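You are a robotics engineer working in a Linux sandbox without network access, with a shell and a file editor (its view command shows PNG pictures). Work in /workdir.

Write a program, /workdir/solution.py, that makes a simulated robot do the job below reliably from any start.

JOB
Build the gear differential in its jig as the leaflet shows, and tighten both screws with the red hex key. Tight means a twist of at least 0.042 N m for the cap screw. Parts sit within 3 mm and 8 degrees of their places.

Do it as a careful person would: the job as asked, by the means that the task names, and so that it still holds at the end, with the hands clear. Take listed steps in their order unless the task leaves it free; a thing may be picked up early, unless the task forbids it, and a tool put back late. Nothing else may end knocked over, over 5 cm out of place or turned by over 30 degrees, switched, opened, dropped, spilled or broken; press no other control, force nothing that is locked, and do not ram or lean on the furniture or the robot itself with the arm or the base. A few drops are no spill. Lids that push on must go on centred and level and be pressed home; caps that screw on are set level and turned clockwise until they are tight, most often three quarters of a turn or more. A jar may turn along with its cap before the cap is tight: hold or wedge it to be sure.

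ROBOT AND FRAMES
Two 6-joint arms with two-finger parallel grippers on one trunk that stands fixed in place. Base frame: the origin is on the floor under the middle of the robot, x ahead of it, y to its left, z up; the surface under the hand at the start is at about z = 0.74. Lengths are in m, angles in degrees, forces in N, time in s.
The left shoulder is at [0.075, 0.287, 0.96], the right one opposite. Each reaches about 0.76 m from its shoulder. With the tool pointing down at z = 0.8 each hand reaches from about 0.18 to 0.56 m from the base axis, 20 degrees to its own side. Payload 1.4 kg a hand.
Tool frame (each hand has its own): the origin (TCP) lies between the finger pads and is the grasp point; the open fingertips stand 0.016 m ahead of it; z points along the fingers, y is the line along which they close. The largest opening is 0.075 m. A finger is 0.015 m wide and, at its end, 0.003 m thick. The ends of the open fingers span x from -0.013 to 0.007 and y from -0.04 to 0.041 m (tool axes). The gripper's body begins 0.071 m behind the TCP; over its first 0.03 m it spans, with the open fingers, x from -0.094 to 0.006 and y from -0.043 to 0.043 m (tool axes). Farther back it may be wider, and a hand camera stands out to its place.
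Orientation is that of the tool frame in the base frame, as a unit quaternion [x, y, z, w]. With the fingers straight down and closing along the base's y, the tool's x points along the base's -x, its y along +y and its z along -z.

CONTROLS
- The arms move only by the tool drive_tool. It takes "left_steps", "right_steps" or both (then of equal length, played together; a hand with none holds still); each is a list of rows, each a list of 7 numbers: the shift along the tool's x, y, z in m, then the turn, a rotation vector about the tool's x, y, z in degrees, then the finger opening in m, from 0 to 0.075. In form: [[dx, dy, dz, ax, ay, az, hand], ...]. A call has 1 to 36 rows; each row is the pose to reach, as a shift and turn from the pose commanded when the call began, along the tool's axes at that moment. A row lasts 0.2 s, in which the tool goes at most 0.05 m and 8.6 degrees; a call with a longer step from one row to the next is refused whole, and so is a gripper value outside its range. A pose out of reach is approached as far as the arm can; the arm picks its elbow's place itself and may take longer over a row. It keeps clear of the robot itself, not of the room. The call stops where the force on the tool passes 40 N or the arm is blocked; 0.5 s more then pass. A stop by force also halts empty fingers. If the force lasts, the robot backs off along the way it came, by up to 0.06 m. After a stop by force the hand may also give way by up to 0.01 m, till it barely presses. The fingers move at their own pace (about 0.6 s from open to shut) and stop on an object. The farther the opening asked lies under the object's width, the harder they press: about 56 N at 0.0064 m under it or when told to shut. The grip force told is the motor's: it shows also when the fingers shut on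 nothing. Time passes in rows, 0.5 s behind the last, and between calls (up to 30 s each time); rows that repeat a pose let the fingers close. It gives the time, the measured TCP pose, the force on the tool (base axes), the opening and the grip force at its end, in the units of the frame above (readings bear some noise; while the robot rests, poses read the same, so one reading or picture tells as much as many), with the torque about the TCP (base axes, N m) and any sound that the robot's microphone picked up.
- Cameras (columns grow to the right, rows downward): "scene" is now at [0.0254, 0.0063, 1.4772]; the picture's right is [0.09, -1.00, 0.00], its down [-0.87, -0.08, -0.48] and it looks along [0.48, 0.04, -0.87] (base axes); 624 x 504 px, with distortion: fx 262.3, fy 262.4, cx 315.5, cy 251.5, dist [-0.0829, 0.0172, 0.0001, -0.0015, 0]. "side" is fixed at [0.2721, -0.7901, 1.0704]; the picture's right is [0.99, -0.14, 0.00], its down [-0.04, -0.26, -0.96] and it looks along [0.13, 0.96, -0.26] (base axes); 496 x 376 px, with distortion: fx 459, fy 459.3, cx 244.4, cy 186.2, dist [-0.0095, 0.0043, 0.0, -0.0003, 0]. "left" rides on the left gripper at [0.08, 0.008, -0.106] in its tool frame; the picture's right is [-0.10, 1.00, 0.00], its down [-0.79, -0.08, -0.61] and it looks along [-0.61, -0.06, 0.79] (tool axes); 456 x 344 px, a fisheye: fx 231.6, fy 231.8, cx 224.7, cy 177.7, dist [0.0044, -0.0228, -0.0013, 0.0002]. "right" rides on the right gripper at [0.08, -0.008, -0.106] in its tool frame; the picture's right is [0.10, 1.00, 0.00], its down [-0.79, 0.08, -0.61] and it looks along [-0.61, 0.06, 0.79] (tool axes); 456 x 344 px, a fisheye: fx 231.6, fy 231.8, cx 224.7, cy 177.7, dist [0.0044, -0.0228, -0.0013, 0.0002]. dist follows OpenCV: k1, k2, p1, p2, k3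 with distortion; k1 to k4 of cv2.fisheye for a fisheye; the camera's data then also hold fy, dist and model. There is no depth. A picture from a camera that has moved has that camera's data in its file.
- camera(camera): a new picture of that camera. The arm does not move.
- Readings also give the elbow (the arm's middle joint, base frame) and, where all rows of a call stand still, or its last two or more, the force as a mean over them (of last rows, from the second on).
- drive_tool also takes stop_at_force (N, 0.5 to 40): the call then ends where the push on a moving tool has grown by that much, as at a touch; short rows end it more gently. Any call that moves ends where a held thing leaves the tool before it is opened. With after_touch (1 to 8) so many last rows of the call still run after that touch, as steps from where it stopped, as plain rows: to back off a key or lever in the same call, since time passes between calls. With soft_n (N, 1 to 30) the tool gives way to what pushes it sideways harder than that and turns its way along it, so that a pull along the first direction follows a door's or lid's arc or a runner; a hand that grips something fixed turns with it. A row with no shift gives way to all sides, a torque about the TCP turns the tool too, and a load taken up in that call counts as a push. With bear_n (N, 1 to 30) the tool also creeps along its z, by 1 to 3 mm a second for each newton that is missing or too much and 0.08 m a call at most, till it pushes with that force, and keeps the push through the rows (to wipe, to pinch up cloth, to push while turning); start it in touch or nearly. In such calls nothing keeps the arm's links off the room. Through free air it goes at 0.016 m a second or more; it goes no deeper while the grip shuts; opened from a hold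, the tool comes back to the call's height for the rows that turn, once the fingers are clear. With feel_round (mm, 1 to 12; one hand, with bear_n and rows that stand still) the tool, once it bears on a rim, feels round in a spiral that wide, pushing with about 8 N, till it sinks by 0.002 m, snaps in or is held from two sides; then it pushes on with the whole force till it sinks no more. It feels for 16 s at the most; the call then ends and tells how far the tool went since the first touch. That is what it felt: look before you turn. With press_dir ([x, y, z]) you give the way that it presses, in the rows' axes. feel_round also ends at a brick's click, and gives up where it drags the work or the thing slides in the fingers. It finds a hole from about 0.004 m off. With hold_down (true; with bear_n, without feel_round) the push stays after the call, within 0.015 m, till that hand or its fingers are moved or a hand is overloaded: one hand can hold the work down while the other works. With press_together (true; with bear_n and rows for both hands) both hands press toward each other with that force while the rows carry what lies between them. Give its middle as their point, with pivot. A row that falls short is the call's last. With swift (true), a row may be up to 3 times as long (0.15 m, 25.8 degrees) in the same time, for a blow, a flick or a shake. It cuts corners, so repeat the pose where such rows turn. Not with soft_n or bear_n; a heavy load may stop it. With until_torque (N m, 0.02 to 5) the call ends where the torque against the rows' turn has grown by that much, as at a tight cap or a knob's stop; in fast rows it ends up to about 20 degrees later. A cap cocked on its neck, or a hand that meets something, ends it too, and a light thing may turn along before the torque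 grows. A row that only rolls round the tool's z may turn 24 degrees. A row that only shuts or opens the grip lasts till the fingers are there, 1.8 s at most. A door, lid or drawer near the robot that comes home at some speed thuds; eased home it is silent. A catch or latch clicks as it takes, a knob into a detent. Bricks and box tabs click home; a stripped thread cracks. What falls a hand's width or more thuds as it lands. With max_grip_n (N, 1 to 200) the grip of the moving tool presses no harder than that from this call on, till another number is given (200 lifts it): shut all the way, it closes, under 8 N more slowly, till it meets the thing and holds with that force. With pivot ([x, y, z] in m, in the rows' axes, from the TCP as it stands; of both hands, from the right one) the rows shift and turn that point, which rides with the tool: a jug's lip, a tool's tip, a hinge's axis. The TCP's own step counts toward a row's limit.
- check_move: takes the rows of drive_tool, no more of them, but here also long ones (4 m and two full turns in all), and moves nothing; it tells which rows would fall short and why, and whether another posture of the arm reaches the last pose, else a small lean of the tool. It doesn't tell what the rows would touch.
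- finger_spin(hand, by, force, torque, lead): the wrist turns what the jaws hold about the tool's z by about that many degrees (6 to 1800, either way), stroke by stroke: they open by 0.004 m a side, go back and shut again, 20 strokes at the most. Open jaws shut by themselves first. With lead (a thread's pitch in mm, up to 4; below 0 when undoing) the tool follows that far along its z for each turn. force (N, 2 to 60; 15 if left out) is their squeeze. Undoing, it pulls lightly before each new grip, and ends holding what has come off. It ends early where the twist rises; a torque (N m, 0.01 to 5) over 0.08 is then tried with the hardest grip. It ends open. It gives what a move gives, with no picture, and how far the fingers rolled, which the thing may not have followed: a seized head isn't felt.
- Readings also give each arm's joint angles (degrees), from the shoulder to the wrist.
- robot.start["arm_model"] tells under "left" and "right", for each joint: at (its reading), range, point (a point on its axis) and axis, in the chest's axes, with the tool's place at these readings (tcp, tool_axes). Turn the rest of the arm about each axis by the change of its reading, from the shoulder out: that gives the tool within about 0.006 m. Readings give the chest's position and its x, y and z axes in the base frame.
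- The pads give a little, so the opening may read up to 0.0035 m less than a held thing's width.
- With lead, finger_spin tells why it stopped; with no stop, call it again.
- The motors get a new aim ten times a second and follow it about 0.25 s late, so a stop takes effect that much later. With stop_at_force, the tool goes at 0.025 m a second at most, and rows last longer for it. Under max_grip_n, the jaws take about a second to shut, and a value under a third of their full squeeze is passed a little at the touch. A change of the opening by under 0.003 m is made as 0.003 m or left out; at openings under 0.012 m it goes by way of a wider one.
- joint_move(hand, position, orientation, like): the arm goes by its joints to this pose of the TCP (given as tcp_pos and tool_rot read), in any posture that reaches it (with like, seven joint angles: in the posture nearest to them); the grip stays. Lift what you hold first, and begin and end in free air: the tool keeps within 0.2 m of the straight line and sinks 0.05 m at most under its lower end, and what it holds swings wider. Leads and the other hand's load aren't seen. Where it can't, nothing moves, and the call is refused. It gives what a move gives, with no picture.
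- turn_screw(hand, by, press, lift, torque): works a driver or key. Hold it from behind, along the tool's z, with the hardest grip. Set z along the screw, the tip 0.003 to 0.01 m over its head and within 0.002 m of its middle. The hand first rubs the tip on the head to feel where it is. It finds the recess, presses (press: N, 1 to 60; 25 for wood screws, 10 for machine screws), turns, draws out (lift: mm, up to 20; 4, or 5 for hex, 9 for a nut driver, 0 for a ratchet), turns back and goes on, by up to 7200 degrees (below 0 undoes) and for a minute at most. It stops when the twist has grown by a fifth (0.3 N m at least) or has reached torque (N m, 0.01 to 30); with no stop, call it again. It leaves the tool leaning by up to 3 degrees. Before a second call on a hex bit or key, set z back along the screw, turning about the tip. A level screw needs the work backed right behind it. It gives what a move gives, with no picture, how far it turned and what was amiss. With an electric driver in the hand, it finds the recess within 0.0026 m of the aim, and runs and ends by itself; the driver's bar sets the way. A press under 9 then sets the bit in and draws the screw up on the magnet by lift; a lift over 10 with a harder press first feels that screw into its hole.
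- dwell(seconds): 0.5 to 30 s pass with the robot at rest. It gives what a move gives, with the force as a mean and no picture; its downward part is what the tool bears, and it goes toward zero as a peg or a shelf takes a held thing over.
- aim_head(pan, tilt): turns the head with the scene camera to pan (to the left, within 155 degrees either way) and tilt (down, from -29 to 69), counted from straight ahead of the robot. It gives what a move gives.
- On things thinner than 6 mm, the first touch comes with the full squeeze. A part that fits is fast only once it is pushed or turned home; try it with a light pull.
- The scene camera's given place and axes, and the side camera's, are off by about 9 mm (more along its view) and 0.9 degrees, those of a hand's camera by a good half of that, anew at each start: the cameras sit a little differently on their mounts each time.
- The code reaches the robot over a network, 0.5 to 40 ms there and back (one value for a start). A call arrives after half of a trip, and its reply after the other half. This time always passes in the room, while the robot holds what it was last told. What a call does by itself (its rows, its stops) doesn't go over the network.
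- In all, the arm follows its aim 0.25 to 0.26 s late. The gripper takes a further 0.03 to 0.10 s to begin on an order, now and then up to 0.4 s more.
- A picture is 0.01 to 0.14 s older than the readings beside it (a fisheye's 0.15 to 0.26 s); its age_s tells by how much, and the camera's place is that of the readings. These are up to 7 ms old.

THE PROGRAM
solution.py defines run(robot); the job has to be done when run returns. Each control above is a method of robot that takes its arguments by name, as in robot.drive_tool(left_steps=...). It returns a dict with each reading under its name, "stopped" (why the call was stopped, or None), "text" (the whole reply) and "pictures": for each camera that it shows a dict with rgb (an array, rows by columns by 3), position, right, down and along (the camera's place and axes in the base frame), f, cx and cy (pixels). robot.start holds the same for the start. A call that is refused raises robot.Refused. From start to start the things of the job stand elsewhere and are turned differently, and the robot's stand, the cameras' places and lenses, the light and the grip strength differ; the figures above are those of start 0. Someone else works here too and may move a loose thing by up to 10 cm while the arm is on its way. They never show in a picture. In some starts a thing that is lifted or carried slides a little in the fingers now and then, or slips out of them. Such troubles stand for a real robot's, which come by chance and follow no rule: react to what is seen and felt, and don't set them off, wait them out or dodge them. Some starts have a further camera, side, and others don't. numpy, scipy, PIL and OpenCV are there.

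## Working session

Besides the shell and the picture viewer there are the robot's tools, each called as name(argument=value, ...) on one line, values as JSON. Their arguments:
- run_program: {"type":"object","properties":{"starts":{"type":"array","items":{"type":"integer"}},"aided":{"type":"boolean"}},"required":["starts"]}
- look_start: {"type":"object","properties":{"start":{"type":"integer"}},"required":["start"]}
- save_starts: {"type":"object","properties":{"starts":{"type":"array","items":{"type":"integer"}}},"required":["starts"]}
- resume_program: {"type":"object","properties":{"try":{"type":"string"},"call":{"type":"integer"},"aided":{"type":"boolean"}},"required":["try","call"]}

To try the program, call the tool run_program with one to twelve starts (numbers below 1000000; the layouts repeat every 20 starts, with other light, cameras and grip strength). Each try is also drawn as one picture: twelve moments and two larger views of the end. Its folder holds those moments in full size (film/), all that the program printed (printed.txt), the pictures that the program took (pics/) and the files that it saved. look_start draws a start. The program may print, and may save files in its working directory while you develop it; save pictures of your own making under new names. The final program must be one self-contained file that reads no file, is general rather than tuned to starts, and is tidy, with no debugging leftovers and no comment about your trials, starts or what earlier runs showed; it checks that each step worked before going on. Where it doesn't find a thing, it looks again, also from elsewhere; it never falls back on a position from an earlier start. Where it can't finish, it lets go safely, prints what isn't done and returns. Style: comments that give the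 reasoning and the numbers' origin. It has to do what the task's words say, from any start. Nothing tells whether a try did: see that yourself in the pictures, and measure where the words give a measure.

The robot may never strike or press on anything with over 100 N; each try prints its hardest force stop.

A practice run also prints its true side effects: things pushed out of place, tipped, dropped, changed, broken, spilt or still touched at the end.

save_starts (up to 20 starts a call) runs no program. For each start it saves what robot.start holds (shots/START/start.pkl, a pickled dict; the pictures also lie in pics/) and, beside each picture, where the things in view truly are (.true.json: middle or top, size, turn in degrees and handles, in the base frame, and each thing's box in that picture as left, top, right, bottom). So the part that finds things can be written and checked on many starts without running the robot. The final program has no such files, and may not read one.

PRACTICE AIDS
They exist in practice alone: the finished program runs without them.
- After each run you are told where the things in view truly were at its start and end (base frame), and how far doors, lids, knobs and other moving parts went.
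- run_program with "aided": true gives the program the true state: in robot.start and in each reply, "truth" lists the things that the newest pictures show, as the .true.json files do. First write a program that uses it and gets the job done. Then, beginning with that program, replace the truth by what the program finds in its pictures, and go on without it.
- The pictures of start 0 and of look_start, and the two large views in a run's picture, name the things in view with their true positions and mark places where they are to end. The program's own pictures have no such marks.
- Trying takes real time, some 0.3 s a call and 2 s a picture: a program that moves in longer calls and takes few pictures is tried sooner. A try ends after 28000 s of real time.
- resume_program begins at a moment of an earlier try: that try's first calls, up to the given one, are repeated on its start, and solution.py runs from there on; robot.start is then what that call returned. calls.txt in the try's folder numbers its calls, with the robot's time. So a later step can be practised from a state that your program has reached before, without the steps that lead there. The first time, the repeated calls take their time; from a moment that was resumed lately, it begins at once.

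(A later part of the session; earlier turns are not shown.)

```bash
            way = hand.downward(point)
            hand.settle(lifted(goal(), way * height / way[2]), point + way * height / way[2], allow)

    def enter(self, hand, name, fold, height, floor):
        """Gets the held part started where it engages, at `height` over its seat, and takes it down to `floor`."""
        thing, fit = self.things[name], self.fits[name]
        foot = Z * (thing.shape.lo if thing.T[2, 2] > 0 else thing.shape.hi)
        allow = np.r_[0.3 * MM, 0.3 * MM, MM, RAD, RAD, (0.7 if 1 < fit.folds < ROUND else 3) * RAD]

        def goal(up):
            return lifted(self.seat(name, fold) @ inv(self.load(hand)[1]), offer + up * Z)

        def over():
            return thing.T[2, 3] - self.seat(name)[2, 3]

        for count, offer in enumerate(OFFERS):
            hand.slide(goal(height + GAP + 0.002), 0.008, count == 0)
            hand.unsure |= count in (1, 8)
            self.line_up(hand, lambda: goal(height), foot, allow)
            print("   hover", count, (gap(thing.T, self.seat(name, fold)) * SC).round(1), end="")  #dev
            hand.touch_down(apply(thing.T, foot), over() - height + 0.0015, 1.5)
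            print(" touch", (gap(thing.T, self.seat(name, fold)) * SC).round(1), end="")  #dev
            hand.slide(goal(floor - 0.001), 0.003, False)
            print(" down", (gap(thing.T, self.seat(name, fold)) * SC).round(1), hand.force)  #dev
            for angles in np.array_split(np.r_[0:1:7j, 1:-1:13j, -1:0:7j] * fit.twist, 4) if fit.twist else ():
                if over() > floor + 0.0018:
                    hand.press_round(goal(floor), apply(thing.T, foot), angles, 3)
                    print("   twist", (gap(thing.T, self.seat(name, fold)) * SC).round(1), hand.force)  #dev
            self.unsettle()
            if over() < floor + 0.0018:
                return
        hand.withdraw(lifted(hand.tool(), 0.01))
        raise Trouble(f"the {name} does not go in")

    def insert(self, hand, name, fold):
        thing, fit = self.things[name], self.fits[name]
        self.travel(hand, lifted(self.seat(name, fold) @ inv(self.load(hand)[1]), self.headroom(name)))
        self.watch(hand, True)
        for height in fit.heights:
            self.enter(hand, name, fold, height, max(fit.drop, height - 0.006))
        # Folds are alike, so the part's axes are now counted like its base's; a round part keeps its own.
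        seat = self.seat(name)
        seat = turned(seat, seat[:3, 3], (heading(thing.T) - heading(seat)) * (fit.folds == ROUND))
        if fit.heights[-1] - 0.006 > fit.drop:
            hand.slide(lifted(hand.tool(), (seat - thing.T)[:3, 3] + (fit.drop - 0.001) * Z), 0.004, False)
        print("   home", (gap(thing.T, seat) * SC).round(1), hand.force)  #dev
        if fit.push:
            hand.touch_down(thing.centre(), 0, fit.push)
            print("   pushed", (gap(thing.T, seat) * SC).round(1), hand.force)  #dev
            hand.touch_down(thing.centre(), 0, 0)
        self.unsettle()
        self.let_go(hand, seat, spread([0.6, 0.6, 0.3], [0.3, 0.3, 1.5]), max(0.03, self.headroom(name) - fit.drop))

    def inspect(self, hand, name):
        """Looks from two sides at a part that has been put in, and raises Trouble if it is seen to be amiss."""
        thing, seat = self.things[name], self.seat(name)
        point, slope = thing.centre(), 20 if name == "lower sun" else 40
        views = sum((self.behold(hand, point, bearing(hand, point) + turn, slope, 0.18, thing) for turn in (-45, 45)), [])
        scene, best = [t for t in self.things.values() if t is not thing], (0, None, None)
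        for up in np.r_[0, 0.004:self.fits[name].heights[0] + GAP:0.005]:
            trial = thing.at(lifted(thing.T, up))
            score, cov = fit_thing(trial, views, scene, spread([1.5, 1.5, 2], [5, 5, 3]))
            print("   inspect %.0f: %.2f" % (up * 1e3, score), (gap(trial.T, thing.T) * SC).round(1))  #dev
            best = max(best, (score + 0.05 * (up == 0), trial, cov), key=lambda fit: fit[0])
            if best[0] > 0.5:
                break
        score, trial, cov = best
        dev_thing(self, name, "placed")  #dev
        if score < 0.3:
            # It can't be made out here; unless it turns up on the table, the fingers' word has to do.
            try:
                self.hunt(name)
            except Trouble:
                self.world.put(thing, spread(0.6, 1))
                return
            raise Trouble(f"the {name} has fallen off")
        off = trial.centre() - apply(seat, thing.shape.mid)
        if abs(off[2]) > 0.0024 or norm(off[:2]) > 0.0035 or HOLDS[name].tilt(trial.T) > 8:
            self.world.put(trial, cov + spread(0.5, 1))
            raise Trouble(f"the {name} does not sit right")

    def fetch(self, name):
        """Takes a part so that it can be put in. Returns the hand and the fold of the seat.

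        A part that lies awkwardly is first stood up on a free spot, unless it would hardly stay standing.
        """
        fit, hold = self.fits[name], HOLDS[name]
        for rounds_left in (3, 2, 1, 0):
            thing = self.study(name)
            seats = [lifted(self.seat(name, fold), fit.drop) for fold in range(fit.folds)]
            plan = self.plan(thing, self.placing(seats, self.headroom(name) - fit.drop))
            awkward = plan is None or hold.sway and hold.tilt(thing.T) > 15 and abs(plan.grip[2, 2]) < math.cos(27 * RAD)
            detour = self.plan(thing, self.resting(thing)) if awkward and rounds_left and name != "key" else None
            if detour:
                self.take(thing, detour)
                self.set_down(detour.hand, detour.place)
                self.tried.pop()
            elif plan:
                self.take(thing, plan)
                return plan.hand, [seat is plan.place for seat in seats].index(True)
            else:
                break
        raise Trouble(f"no grip on the {name}")

    def put_in(self, name):
        hand, fold = self.fetch(name)
        self.insert(hand, name, fold)
        self.inspect(hand, name)
        if name in ("case", "ring"):
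            self.firm.append(name)
E
cat > src/l_key.py <<'E'


# ---------------------------------------------------------------------------- tightening, and the whole job

SCREWS = ("first screw", "second screw")
SCREW_RUN = 4.5 * MM  # from the start of its thread to tight
THREAD = 0.7 * MM / (2 * math.pi)  # advance per radian
SOCKET = 2.7 * MM  # how deep the key sinks into a head
SIXTH = 60 * RAD  # the key fits again after this turn
# The wrist gives by a degree for each 0.175 N m, and that lag is read more surely than the torque. This much of
# it, twice running, is three times the twist that is asked for and far less than the thread bears.
TIGHT = 0.8 * RAD


class Builder(Fitter):
    """Tightens the screws with the key, and runs the job."""

    def head(self, name):
        """The top of a screw that stands on the start of its thread."""
        return apply(self.seat(name), SHAPES["screw"].hi * Z)

    def sweep(self, hand, grip, name, careful=False):
        """The longest run of headings, as (low, high), over which a hand can hold the key on a screw."""
        key, top, fine = self.things["key"], self.head(name), []
        for angle in np.arange(0, 360, 5) * RAD:
            low, high = (hand.joints_for(frame(top + up * Z, rz(angle)) @ grip, 4 * RAD) for up in (-0.008, 0.008))
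            fine.append(low is not None and high is not None and abs(low[4]) < 60 * RAD and (
                not careful or self.room(hand, low, None, (key, inv(grip)), (name, "ring", "case", "gasket"), 0.007) > 0.005))
        length, last = max((len(list(itertools.takewhile(bool, (fine * 2)[i:i + 72]))), i) for i in range(72))
        return last * 5 * RAD, (last + length - 1) * 5 * RAD

    def fetch_key(self):
        """Takes the key with the lean that gives the longest strokes on both screws. Returns the hand."""
        key, rated = self.study("key"), {}
        if "key" not in self.fits:
            board = self.things["flange board"]
            self.fits["key"] = Fit(board.name, spot(*KEY_TUBE, 7.9) @ frame(R=rz(heading(key.T) - heading(board.T))), 1, [35.5], 10)
        if key.T[2, 2] < 0.7:
            self.put_in("key")
            key = self.study("key")
        home = lifted(self.seat("key"), self.fits["key"].drop)

        def uses(hand, grip):
            way = hand, *grip[2, :3].round(3)
            if way not in rated:
                sixths = [(high - low - 4 * RAD) // SIXTH for low, high in (self.sweep(hand, grip, name) for name in SCREWS)]
                rated[way] = sum(2.5 / n for n in sixths) if min(sixths) > 0 else math.inf
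            cost = rated[way] + self.strain(hand, home @ grip, lifted(home @ grip, 0.045))
            return [(cost, home)] * int(cost < math.inf)

        plan = self.plan(key, uses)
        if plan is None:
            raise Trouble("no grip on the key reaches the screws")
        self.take(key, plan)
        return plan.hand

    def key_hand(self):
        return self.world.grips["key"][0] if "key" in self.world.grips else None

    def tighten(self, name):
        """Runs a screw down with strokes of the key, lifting it and turning back between them, until it is tight."""
        hand = self.key_hand() or self.fetch_key()
        key, screw, top = self.things["key"], self.things[name], self.head(name)
        low, high = self.sweep(hand, inv(self.load(hand)[1]), name, True)
        if high - low < SIXTH:
            raise Trouble(f"there is no room to turn the {name}")
        print("sweep", name, hand.name, round(low / RAD), round(high / RAD))  #dev
        aim, phase, misses, strained, lags, total = apply(screw.T, SHAPES["screw"].hi * Z), high, 0, 0, [], 0
        allow = np.r_[0.25 * MM, 0.25 * MM, 0.7 * MM, RAD, RAD, 2.5 * RAD]

        def pose(angle, point):
            return frame(point, rz(angle)) @ inv(self.load(hand)[1])

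        self.park(self.other(hand))
        self.travel(hand, pose((low + high) / 2, top + 0.035 * Z) if hand.joints_for(pose((low + high) / 2, top + 0.035 * Z)) is not None
                    else pose((low + high) / 2, top + 0.008 * Z))
        self.watch(hand)
        hand.slide(pose((low + high) / 2, top + 0.008 * Z), 0.01)
        self.observe(hand, top + 0.03 * Z)
        angle = (low + high) / 2
        for count in range(150):  #dev
            start, offer = high - (high - phase) % SIXTH, aim + OFFERS[max(0, misses - 2) % len(OFFERS)]
            hand.glide(hand.follow(pose(a, offer + 0.006 * Z) for a in np.linspace(angle, start, 30)), 0.04)
            hand.unsure |= misses % 8 == 7
            self.line_up(hand, lambda: pose(start, offer), np.zeros(3), allow, 1.5 * MM)
            print(" stroke %d miss %d start %.0f" % (count, misses, start / RAD), "aim", ((aim - self.head(name)) * 1e3).round(1), "hover", ((key.T[:3, 3] - offer) * 1e3).round(1), end="")  #dev
            hand.touch_down(key.T[:3, 3], key.T[2, 3] - aim[2], 3)
            print(" touch", ((key.T[:3, 3] - offer) * 1e3).round(1))  #dev
            angle, step, inside, fresh = start, 20 * RAD, False, []
            while angle > low + RAD and strained < 2:
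                step = min(step, angle - low)
                hand.press_round(pose(0, offer - MM * Z), offer - MM * Z, np.linspace(angle, angle - step, 2 + int(step / (6.7 * RAD))), 5 if inside else 3)
                angle -= step
                off, lag = key.T[:3, 3] - offer, wrap(heading(key.T) - angle)
                inside = off[2] < -0.6 * SOCKET and norm(off[:2]) < 2.5 * MM
                usual = [old for a, old in lags if abs(a - angle) < 15 * RAD]
                excess = lag - (min(np.median(usual), RAD) if len(usual) > 2 else 0.3 * RAD)
                fresh += [(angle, lag)] * int(inside)
                strained = strained + 1 if excess > TIGHT and inside else 0
                total += step * inside
                aim = aim - THREAD * step * inside * Z
                print("    %4.0f" % (angle / RAD), (off * 1e3).round(1), "lag %.2f ex %.2f" % (lag / RAD, excess / RAD), "in" * int(inside), "total %.0f" % (total / RAD), hand.force, hand.torque)  #dev
                step = (40 if inside and excess < TIGHT / 2 else 20) * RAD
                if not inside and norm(off[:2]) > 1.8 * MM:
                    break
            lags += fresh
            # The twist is taken off before the key is drawn, or it would lift the case with it.
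            angle = heading(key.T) + round((angle - heading(key.T)) / (2 * math.pi)) * 2 * math.pi
            phase = angle + (8 * RAD if strained else RAD) if inside else angle - 20 * RAD
            hand.press_round(pose(0, key.T[:3, 3]), key.T[:3, 3], np.linspace(angle, angle + 2.5 * RAD, 2), 0)
            self.unsettle()
            if inside:
                self.watch(hand)
                dev_screw(self, name)  #dev
                aim = np.r_[key.T[:2, 3], (aim[2] + key.T[2, 3] + SOCKET) / 2]
                screw.T = lifted(screw.T, aim - apply(screw.T, SHAPES["screw"].hi * Z))
            misses = 0 if inside else misses + 1
            for _ in range(3):
                if key.T[2, 3] < aim[2] + 0.0035:
                    hand.slide(lifted(hand.tool(), aim[2] + 0.006 - key.T[2, 3]), 0.004, False)
            if strained >= 2:
                hand.withdraw(lifted(hand.tool(), 0.03))
                return
            if misses > 24 or total > 2.5 * SCREW_RUN / THREAD:
                break
        raise Trouble(f"the {name} does not get tight")

    def return_key(self):
        hand = self.key_hand()
        if hand:
            self.insert(hand, "key", 0)
            self.inspect(hand, "key")
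        else:
            self.put_in("key")

    def recover(self):
        """After a mishap: forgets what is lost, gets the hands clear, and puts down what is held but the key."""
        for hand in self.hands:
            thing = self.world.held(hand)
            if thing and not hand.hold.has(hand.opening):
                self.last_seen[thing.name] = thing.centre()
                self.world.forget(thing.name)
                hand.grip(hand.hold.eased)
            if not hand.exact:
                hand.resync()
            if hand.tool()[2, 3] < 0.93:
                hand.withdraw(lifted(hand.tool(), 0.04) if self.world.held(hand) else backed(hand.tool(), 0.04))
        self.unsettle()
        for hand in self.hands:
            if self.world.held(hand) and hand is not self.key_hand():
                self.put_aside(hand)

    def attempt(self, step, *arguments):
        self.tried = []
        for count in range(5):
            try:
                if count:
                    self.recover()
                return step(*arguments)
            except Trouble as trouble:
                print(f"{trouble}; trying again")
        raise Trouble("five attempts failed")

    def build(self):
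        if self.table is None:
            self.take_stock()
            dev_mark(self, "stock")  #dev
        names = list(FITS)
        steps = ([(name, self.put_in, name) for name in names[:8]] + [(name + " tight", self.tighten, name) for name in SCREWS]
                 + [("key back", self.return_key)] + [(name, self.put_in, name) for name in names[8:]])
        for title, *step in steps:
            if title not in self.done:
                self.attempt(*step)
                self.done.append(title)
                dev_mark(self, title)  #dev
        for hand in self.hands:
            self.park(hand)


def run(robot):
    builder = Builder(robot)
    try:
        builder.build()
    except Trouble as trouble:
        print(f"Not done: {trouble}")
E
rm src/k_build.py
python3 - <<'E'
def sub(f,a,b):
    s=open(f).read();assert s.count(a)==1,(f,a,s.count(a));open(f,'w').write(s.replace(a,b))
import os;os.chdir('/workdir')
sub('src/a_base.py','import itertools\n','import collections\nimport itertools\n')
sub('src/f_motion.py','''        self.robot, self.world = robot, None
''','''        self.robot, self.world = robot, None
        self.hold, self.unsure = None, False  # how it holds a part, and whether that needs a second look
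''')
sub('src/e_world.py','''        opening = reply[self.name + "_opening"]
''','''        self.torque = np.array(reply[self.name + "_wrist_torque"])  #dev
        opening = reply[self.name + "_opening"]
''')
sub('src/g_cell.py','''def apart(a, b''','''def bearing(hand, point):
    """The direction of a point from an arm's shoulder, in degrees."""
    return math.atan2(*(point - hand.chain.base)[1::-1]) / RAD


def apart(a, b''')
s=open('src/g_cell.py').read()
s=s.replace('def behold(self, hand, point, bearing, slope','def behold(self, hand, point, course, slope').replace('pointing(point, bearing + turn','pointing(point, course + turn').replace('along a ray of about that bearing and slope','along a ray of about that course and slope')
open('src/g_cell.py','w').write(s)
s=open('src/i_stock.py').read()
s=s.replace('offset (m), bearing, slope','offset (m), course, slope').replace('for x, y, bearing, slope, distance in','for x, y, course, slope, distance in').replace('side * bearing','side * course')
s=s.replace('''        ahead = math.atan2(*(point - hand.chain.base)[1::-1]) / RAD
        return sum((self.behold(hand, point, ahead + turn,''','''        return sum((self.behold(hand, point, bearing(hand, point) + turn,''')
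open('src/i_stock.py','w').write(s)
s=open('src/dev.py').read()
s=s[:s.index('def dev_plan')]+'''def dev_plan(thing,found):
    cost,hand,hold,grip,opening,place=found
    print("plan",thing.name,hand.name,round(cost,2),(hand.joints_for(thing.T@grip,0)/RAD).round(0),(hand.joints_for(place@grip,0)/RAD).round(0),round(opening,3),"lean %.0f"%(math.acos(min(1,abs(grip[2,2])))/RAD),(apply(inv(grip),hold.point)*1e3).round(1),'to',(place[:3,3]*1e3).round(),'tilt %.0f'%hold.tilt(place))
def dev_screw(cell,name):
    p=cell.head(name);o=[t for t in getattr(cell.robot,'last_truth',[]) if t['name']=='red hex key' or t['name']=='cap screw' and norm(np.array(t['centre'][:2])-apply(dev_off(cell),p)[:2])<.01]
    if o: print('    truth',[(t['name'][:3],t['centre'][2],t['yaw'],t['tilt']) for t in o])
'''
s=s.replace("""            for k,v in SHAPES.items():
                if v is o: return 's:'+k
""","""            for k,v in SHAPES.items():
                if v is o: return 's:'+k
""")
open('src/dev.py','w').write(s)
E
./build.sh go.py; python3 -m pyflakes solution.py 2>/dev/null | head
cat > t25.py <<'E'
"""slip check on saved views: false alarms, and detection of simulated slides"""
from lib import *
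import lib
rng=np.random.default_rng(0);res={}
_p=lib.print
for run in sys.argv[1:]:
  for f in sorted(glob.glob('runs/%s/v/*.pkl'%run)):
    v,th,wanted,tool=dev_load(f)
    if not wanted: continue
    t={x.name:x for x in th}[wanted[-1]]
    if norm(t.centre()-tool[:3,3])>.04 or t.name not in HOLDS or not HOLDS[t.name].has(norm(v.own[0].shape.pieces[0].v[0]-v.own[0].shape.pieces[3].v[0])): continue
    scene=th+v.own;lib.print=lambda *a,**k:None
    r=slid(v,t,tool,scene);o=[]
    if r: _p('ALARM',f[-22:],t.name,(gap(r[0],t.T)*SC).round(1),likelier.last)
    for k in range(2):
        d=np.r_[tool[:3,:3]@[rng.normal()*1.5e-3,0,rng.normal()*1e-3]+[0,0,rng.uniform(2e-3,5e-3)],tool[:3,1]*rng.normal()*4*RAD];m=frame(t.shape.mid)
        w=t.at(nudge(t.T@m,d)@inv(m));s=slid(v,w,tool,scene)
        res.setdefault(t.name,[]).append(norm(apply(s[0],t.shape.mid)-t.centre())*1e3 if s else -1)
for k,x in res.items(): x=np.array(x);_p(k,len(x),'found %.2f'%(x>=0).mean(),np.sort(x[x>=0]).round(1)[::max(1,len(x)//10)])
E
timeout 550 python3 t25.py 031_start52 031_start42 031_start44
```

```text
lower sun 32 found 0.66 [0.1 0.2 0.4 1.  1.3 1.7 2.2]
cross 10 found 1.00 [0.1 0.1 0.2 0.5 0.6 0.9 0.9 1.1 1.6 2.4]
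upper sun 10 found 1.00 [0.1 0.1 0.2 0.5 0.6 1.1 1.2 1.7 2.1 2.1]
case 10 found 0.90 [0.1 0.1 0.1 0.3 0.4 0.4 0.5 0.6 0.8]
```

```bash
cd /workdir && ls && cat build.sh go.py pr.sh && wc -l src/*.py && cat src/a_base.py src/f_motion.py
```

```text
__pycache__
aid.py
build.sh
ds.py
exp1.py
exp10.py
exp11.py
exp12.py
exp13.py
exp14.py
exp15.py
exp2.py
exp3.py
exp4.py
exp5.py
exp6.py
exp7.py
exp8.py
exp9.py
ft.sh
geo.json
geo3.pkl
geofit.py
go.py
lib.py
mont.py
old
pics
pr.sh
runs
sel.py
shots
show.py
solution.py
src
start0
t1.py
t10.py
t11.py
t12.py
t13.py
t14.py
t15.py
t16.py
t17.py
t18.py
t19.py
t2.py
t20.py
t21.py
t22.py
t23.py
t24.py
t25.py
t3.py
t4.py
t5.py
t6.py
t7.py
t8.py
t9.py
tr.py
up.py
view
#!/bin/bash
# build.sh exp.py : dev build ; build.sh : final build
cd /workdir
if [ -n "$1" ]; then cat src/[a-z]_*.py src/dev.py "$@" > solution.py
else cat src/[a-z]_*.py | grep -v '#dev' > solution.py; fi
python3 -m py_compile solution.py
_run=run
def run(robot):
    import traceback
    try: _run(Rec(robot))
    except Exception: print(traceback.format_exc());raise
#!/bin/bash
# pr.sh [run] : printed.txt without landmark scores
R=$(ls -d /workdir/runs/$1* | tail -1); echo $R
sed -E 's/(jig|gear board|flange board) [0-9.]+(\||$)//g; s/  +/ /g' $R/out.txt | cut -c1-${W:-260}
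   140 src/a_base.py
   203 src/b_shape.py
    71 src/c_models.py
   222 src/d_view.py
   100 src/dev.py
   218 src/e_world.py
   203 src/f_motion.py
   219 src/g_cell.py
   328 src/h_find.py
   128 src/i_stock.py
   311 src/j_handle.py
   179 src/k_fit.py
   185 src/l_key.py
  2507 total
import collections
import itertools
import math

import numpy as np
import cv2
from scipy.spatial.transform import Rotation

RAD = math.pi / 180
X, Y, Z = np.eye(3)
norm = np.linalg.norm


def unit(v):
    v = np.asarray(v, float)
    return v / (norm(v, axis=-1, keepdims=True) + 1e-12)


def rot(v):
    """Rotation matrix of a rotation vector in radians."""
    return cv2.Rodrigues(np.asarray(v, float))[0]


def rotvec(R):
    return Rotation.from_matrix(R[:3, :3]).as_rotvec()


def frame(p=(0, 0, 0), R=None):
    T = np.eye(4)
    T[:3, 3] = p
    if R is not None:
        T[:3, :3] = R
    return T


def inv(T):
    return frame(-T[:3, :3].T @ T[:3, 3], T[:3, :3].T)


def apply(T, pts):
    return np.asarray(pts, float) @ T[:3, :3].T + T[:3, 3]


def rx(a):
    c, s = math.cos(a), math.sin(a)
    return np.array([[1, 0, 0], [0, c, -s], [0, s, c]])


def ry(a):
    c, s = math.cos(a), math.sin(a)
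    return np.array([[c, 0, s], [0, 1, 0], [-s, 0, c]])


def rz(a):
    c, s = math.cos(a), math.sin(a)
    return np.array([[c, -s, 0], [s, c, 0], [0, 0, 1]])


def wrap(a, period=2 * math.pi):
    return (a + period / 2) % period - period / 2


def nudge(T, d):
    """T shifted by d[:3] and turned about its own origin by d[3:], in the outer axes."""
    return frame(T[:3, 3] + d[:3], rot(d[3:6]) @ T[:3, :3])


def gap(A, B):
    """The d for which nudge(B, d) is A."""
    return np.r_[A[:3, 3] - B[:3, 3], rotvec(A[:3, :3] @ B[:3, :3].T)]


class Chain:
    """Kinematics of one arm, with the link lengths taken from the robot's arm model.

    Joint vectors are in radians and mirrored for the left arm, so both arms share one set of
    formulas: azimuth, shoulder, elbow, wrist pitch, wrist swing (0 is straight) and roll.
    """

    def __init__(self, start, hand):
        m = start["arm_model"][hand]
        P, A = np.array(m["point"]), np.array(m["axis"])
        self.sign = np.array([1, 1, 1, 1, 1, 1] if A[0][2] > 0 else [-1, 1, 1, 1, -1, -1], float)
        self.base = np.array([P[0][0], P[0][1], P[1][2]]) + np.round(start["chest position"], 3)
        wrist = P[5] + A[5] * np.linalg.lstsq(np.c_[A[5], -A[6]], P[6] - P[5], rcond=None)[0][0]
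        self.l = np.round([norm((P[1] - P[0])[:2]), norm(P[3] - P[1]), norm(P[4] - P[3]), norm(wrist - P[4])], 4)
        self.tip = np.array(m["tool_axes"]) @ (np.array(m["tcp"]) - wrist)
        fore = P[4] - P[3]
        self.crank = (m["at"][1] + m["at"][3]) * RAD - math.atan2(norm(fore[:2]), fore[2])
        ends = np.array([self.joints(e) for e in np.array(m["range"]).T])
        self.lo, self.hi = ends.min(0), ends.max(0)
        self.hi[0] = 73 * RAD  # swung farther inward, the forearm would meet the trunk

    def joints(self, reading):
        q = np.array(reading, float)[[0, 1, 3, 4, 5, 6]]
        q[4] -= 90
        return q * self.sign * RAD

    def reading(self, q):
        q = q / self.sign / RAD
        return [q[0], q[1], 0.0, q[2], q[3], q[4] + 90, q[5]]

    def links(self, q):
        """The tool's frame, and a point on and the direction of each joint's axis."""
        R1 = rz(q[0])
        out, side = R1[:, 0], R1[:, 1]
        pts = [self.base, self.base + self.l[0] * out]
        for length, a in zip(self.l[1:], (q[1], q[1] + q[2] - self.crank, q[1] + q[2] + q[3])):
            pts.append(pts[-1] + length * (math.sin(a) * out + math.cos(a) * Z))
        R4 = R1 @ ry(q[1] + q[2] + q[3])
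        R = R4 @ rx(q[4]) @ rz(q[5])
        return (frame(pts[4] + R @ self.tip, R), np.array(pts + [pts[4]]),
                np.array([Z, side, side, side, R4[:, 0], R[:, 2]]))

    def fk(self, q):
        return self.links(q)[0]

    def jacobian(self, q):
        T, pts, axes = self.links(q)
        return np.vstack([np.cross(axes, T[:3, 3] - pts).T, axes.T])

    def ik(self, T):
        """Elbow-up joints for the tool frame T (limits unchecked), or None beyond the arm's length."""
        R = T[:3, :3]
        w = T[:3, 3] - R @ self.tip - self.base
        az = math.atan2(w[1], w[0])
        S = rz(-az) @ R
        swing = -math.asin(max(-1, min(1, S[1, 2])))
        pitch = math.atan2(S[0, 2], S[2, 2]) % (2 * math.pi)
        roll = math.atan2(S[1, 0], S[1, 1])
        u = math.hypot(w[0], w[1]) - self.l[0] - self.l[3] * math.sin(pitch)
        v = w[2] - self.l[3] * math.cos(pitch)
        a, b = self.l[1:3]
        c = (u * u + v * v - a * a - b * b) / (2 * a * b)
        if abs(c) >= 1:
            return None
        bend = math.acos(c)
        q2 = math.atan2(u, v) - math.atan2(b * math.sin(bend), a + b * c)
        q3 = bend + self.crank
        return np.array([az, q2, q3, pitch - q2 - q3, swing, roll])


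# ---------------------------------------------------------------------------- moving

class Trouble(Exception):
    """A step did not work out."""


def between(A, B, f):
    return nudge(A, gap(B, A) * f)


def lifted(T, by):
    """T moved by a vector, or straight up by a number."""
    return frame(T[:3, 3] + (by * Z if np.isscalar(by) else by), T[:3, :3])


def turned(T, point, angle):
    """T turned about the vertical through a point."""
    return frame(point, rz(angle)) @ frame(-point) @ T


def heading(T):
    return math.atan2(T[1, 0], T[0, 0])


class Hand(Arm):
    """Drives one arm against its friction.

    A joint stays put until its command is about BAND ahead, then follows that far behind. So the command leads
    each joint by its band while it is to move, and returns to the joint afterwards.
    """

    BAND = np.array([0.3, 1.9, 0.85, 1.1, 0.9, 0.7]) * RAD
    STIFFNESS = np.array([80, 80, 80, 10, 10, 10])  # N m per radian, from pressing on the table
    SCATTER = np.array([0.06, 0.25, 0.4, 0.15, 0.1, 0.1]) * RAD  # of a small step, as the joint breaks free

    def __init__(self, robot, name):
        super().__init__(robot.start, name)
        self.robot, self.world = robot, None
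        self.hold, self.unsure = None, False  # how it holds a part, and whether that needs a second look
        self.aim, self.exact, self.jaws = self.chain.fk(self.q), False, min(self.opening, 0.075)
        # Friction differs from arm to arm, so these are learnt as it moves, for either way round: the lead
        # while gliding, and the lead that breaks a joint free in a short or a long kick.
        self.band = np.array([self.BAND * 0.85] * 2)
        self.stiction = np.array([[self.BAND * 1.35] * 2, [self.BAND * [1.5, 0.9, 1, 1, 1, 1]] * 2])

    def call(self, control, **arguments):
        try:
            reply = getattr(self.robot, control)(**arguments)
        except self.robot.Refused as refusal:
            raise Trouble(str(refusal))
        self.world.read(reply)
        return reply

    def resync(self):
        """Makes the commanded pose known again, after a stop or a control that chose its own way. Free air only."""
        for rise in (0, 0.004, 0.01):
            T = lifted(self.chain.fk(self.q), rise)
            try:
                self.call("joint_move", hand=self.name, position=T[:3, 3].tolist(), like=self.chain.reading(self.q),
                          orientation=Rotation.from_matrix(T[:3, :3]).as_quat().tolist())
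                self.aim, self.exact = T, True
                return
            except Trouble:
                continue

    def play(self, commands):
        """Runs rows through these commanded joints. Returns the last reply."""
        poses = [self.aim]
        for q in commands:
            T, last = self.chain.fk(q), poses[-1]
            step = gap(T, last)
            n = math.ceil(max(norm(step[:3]) / 0.048, norm(step[3:]) / (8.3 * RAD), 1e-9))
            poses += [between(last, T, (i + 1) / n) for i in range(n)]
        for first in range(0, len(poses) - 1, 36):
            part = [inv(poses[first]) @ T for T in poses[first + 1:first + 37]]
            rows = [[*D[:3, 3], *(rotvec(D) / RAD), self.jaws] for D in part]
            reply = self.call("drive_tool", **{self.name + "_steps": np.array(rows).tolist()})
            if reply["stopped"] or "out of reach" in reply["text"]:
                self.aim, self.exact = self.chain.fk(self.q), False
                raise Trouble(reply["stopped"] or f"the {self.name} arm fell short")
        self.aim = poses[-1]
        return reply

    def lead(self, q, force, tip):
        """How far the command must lie beyond the joints q to exert `force` at the point `tip` of the tool."""
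        T, pts, axes = self.chain.links(q)
        return np.cross(axes, apply(T, tip) - pts) @ force / self.STIFFNESS

    def follow(self, poses):
        """The joints for a row of true poses."""
        path = [self.joints_for(T, 1.5 * RAD) for T in poses]
        if any(q is None for q in path):
            raise Trouble(f"the {self.name} arm can't reach there")

    def line(self, goal):
        """True poses along the straight line from here to `goal`."""
        start = self.tool()
        step = gap(goal, start)
        n = math.ceil(max(norm(step[:3]) / 0.008, norm(step[3:]) / (4 * RAD), 1e-9))
        return [between(start, goal, (i + 1) / n) for i in range(n)]

    def paced(self, path, pace):
        """The joint path from the present pose, cut into rows of `pace` metres that start and end gently."""
        path = np.array([self.q] + list(path))
        poses = [self.chain.fk(q) for q in path]
        steps = np.array([gap(b, a) for a, b in zip(poses, poses[1:])])
        length = np.r_[0, np.cumsum(np.maximum(norm(steps[:, :3], axis=1), 0.3 * norm(steps[:, 3:], axis=1)) + 1e-9)]
        n = math.ceil(length[-1] / pace)
        speed = np.minimum(1, np.minimum(np.arange(1, n + 3), np.arange(n + 2, 0, -1)) / 2.5) if n > 1 else np.ones(1)
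        marks = np.r_[0, np.cumsum(speed)] / speed.sum() * length[-1]
        return np.array([np.interp(marks, length, column) for column in path.T]).T

    def led(self, path):
        """The commands that take the joints along a path (after its first point) in spite of their friction."""
        way = np.clip(np.diff(path, axis=0) / (0.04 * RAD), -1, 1)
        return np.clip(path[1:] + way * np.where(way > 0, self.band[1], self.band[0]), self.chain.lo + 0.003, self.chain.hi - 0.003)

    def glide(self, path, pace=0.03, free=True):
        """Follows a joint path and comes to rest, so that a picture taken next is a still one."""
        path = self.paced(path, pace)
        commands = list(self.led(path))
        reply = self.play(commands + commands[-1:] * 2 + [path[-1]])
        if self.exact and free:
            last = path[-1] - path[max(0, len(path) - 5)]
            which = (last > 0).astype(int), range(6)
            clear = (np.abs(last) > 0.5 * RAD) & (last * (path[-1] - path[-2]) > 0.03 * RAD * np.abs(last))
            self.band[which] += 0.5 * np.clip((path[-1] - self.q) * np.sign(last), -0.8 * RAD, 0.8 * RAD) * clear
            self.band = np.clip(self.band, 0.3 * self.BAND, 1.8 * self.BAND)
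        if (np.abs(self.q - path[-1]) > self.BAND + 1.2 * RAD).any():
            print("glide off", self.name, (self.q - path[-1]) / RAD, reply["stopped"], reply["text"][:200].split("left_tcp")[0])  #dev
        return reply

    def slide(self, goal, pace=0.02, free=True):
        return self.glide(self.follow(self.line(goal)), pace, free)

    def withdraw(self, goal):
        """Slides toward `goal` as far as the arm can."""
        poses = list(itertools.takewhile(lambda T: self.joints_for(T, 1.5 * RAD) is not None, self.line(goal)))
        if poses:
            self.glide(self.follow(poses), 0.01, False)

    def inch(self, step):
        """Turns joints by small amounts, each with a short kick that barely breaks it free."""
        before, long = self.q, (np.abs(step) > 0.7 * RAD) | (np.arange(6) == 0)
        which, gain = (long.astype(int), (step > 0).astype(int), range(6)), np.where(long, 1.0, 0.5)
        kick, rows = np.sign(step) * self.stiction[which] + step / gain, np.where(long, 3, 1)
        self.play([before + np.where(rows > i, kick, step) for i in range(rows[step != 0].max() + 2)])
        short = np.abs(step) - np.sign(step) * (self.q - before)
        self.stiction[which] += 0.5 * np.clip(short / gain, -0.4 * RAD, 0.4 * RAD)
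        self.stiction = np.clip(self.stiction, 0.5 * self.BAND, 2.4 * self.BAND)

    def settle(self, goal, point, allow, tries=8):
        """Brings the tool to the true pose `goal` within `allow` (shift at `point`, turn; base axes).

        Each round uses only the joints whose gain outweighs their scatter. Returns whether it got there.
        """
        for _ in range(tries):
            T = self.tool()
            tip = apply(inv(goal), point)
            error = np.r_[point - apply(T, tip), gap(goal, T)[3:]] / allow
            if np.abs(error).max() < 1 or _ == tries - 1: print("  settle", _, (error * allow * SC).round(2))  #dev
            if np.abs(error).max() < 1:
                return True
            J = self.chain.jacobian(self.q)
            J[:3] += np.cross(J[3:].T, apply(T, tip) - T[:3, 3]).T
            J, best = J / allow[:, None], None
            for choice in range(1, 64):
                used = np.array([choice >> j & 1 for j in range(6)], bool)
                step = np.zeros(6)
                step[used] = np.linalg.solve(J[:, used].T @ J[:, used] + np.eye(used.sum()) * (0.2 / RAD) ** 2, J[:, used].T @ error)
                cost = 3 * norm(error - J @ step) ** 2 + ((J * self.SCATTER)[:, used] ** 2).sum()
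                if best is None or cost < best[0]:
                    best = cost, step
            self.inch(best[1])
        return False

    def downward(self, point):
        """How a point that rides on the tool moves as the shoulder joint alone turns by a radian."""
        _, pts, axes = self.chain.links(self.q)
        return np.cross(axes[1], point - pts[1])

    def touch_down(self, point, depth, force):
        """Lowers a point on the tool by `depth` and bears on with `force`.

        Joints that start together break free at different moments, which sends the tool a millimetre astray.
        The shoulder alone keeps to its arc.
        """
        q, tip = self.q, apply(inv(self.tool()), point)
        step = np.eye(6)[1] * (self.band[1, 1] - depth / self.downward(point)[2])
        self.play([q + step + self.lead(q, -push * Z, tip) for push in (force / 3, force)])

    def press_round(self, T, point, angles, force):
        """Takes the tool from the pose T round the vertical through a point on it, bearing down there."""
        path, tip = self.follow(turned(T, point, angle) for angle in angles), apply(inv(T), point)
        commands = [command + self.lead(q, -force * Z, tip) for q, command in zip(path[1:], self.led(path))]
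        self.play(commands + commands[-1:])

    def grip(self, opening, force=200, wait=5):
        self.jaws = opening
        return self.call("drive_tool", **{self.name + "_steps": [[0, 0, 0, 0, 0, 0, opening]] * wait}, max_grip_n=force)
```

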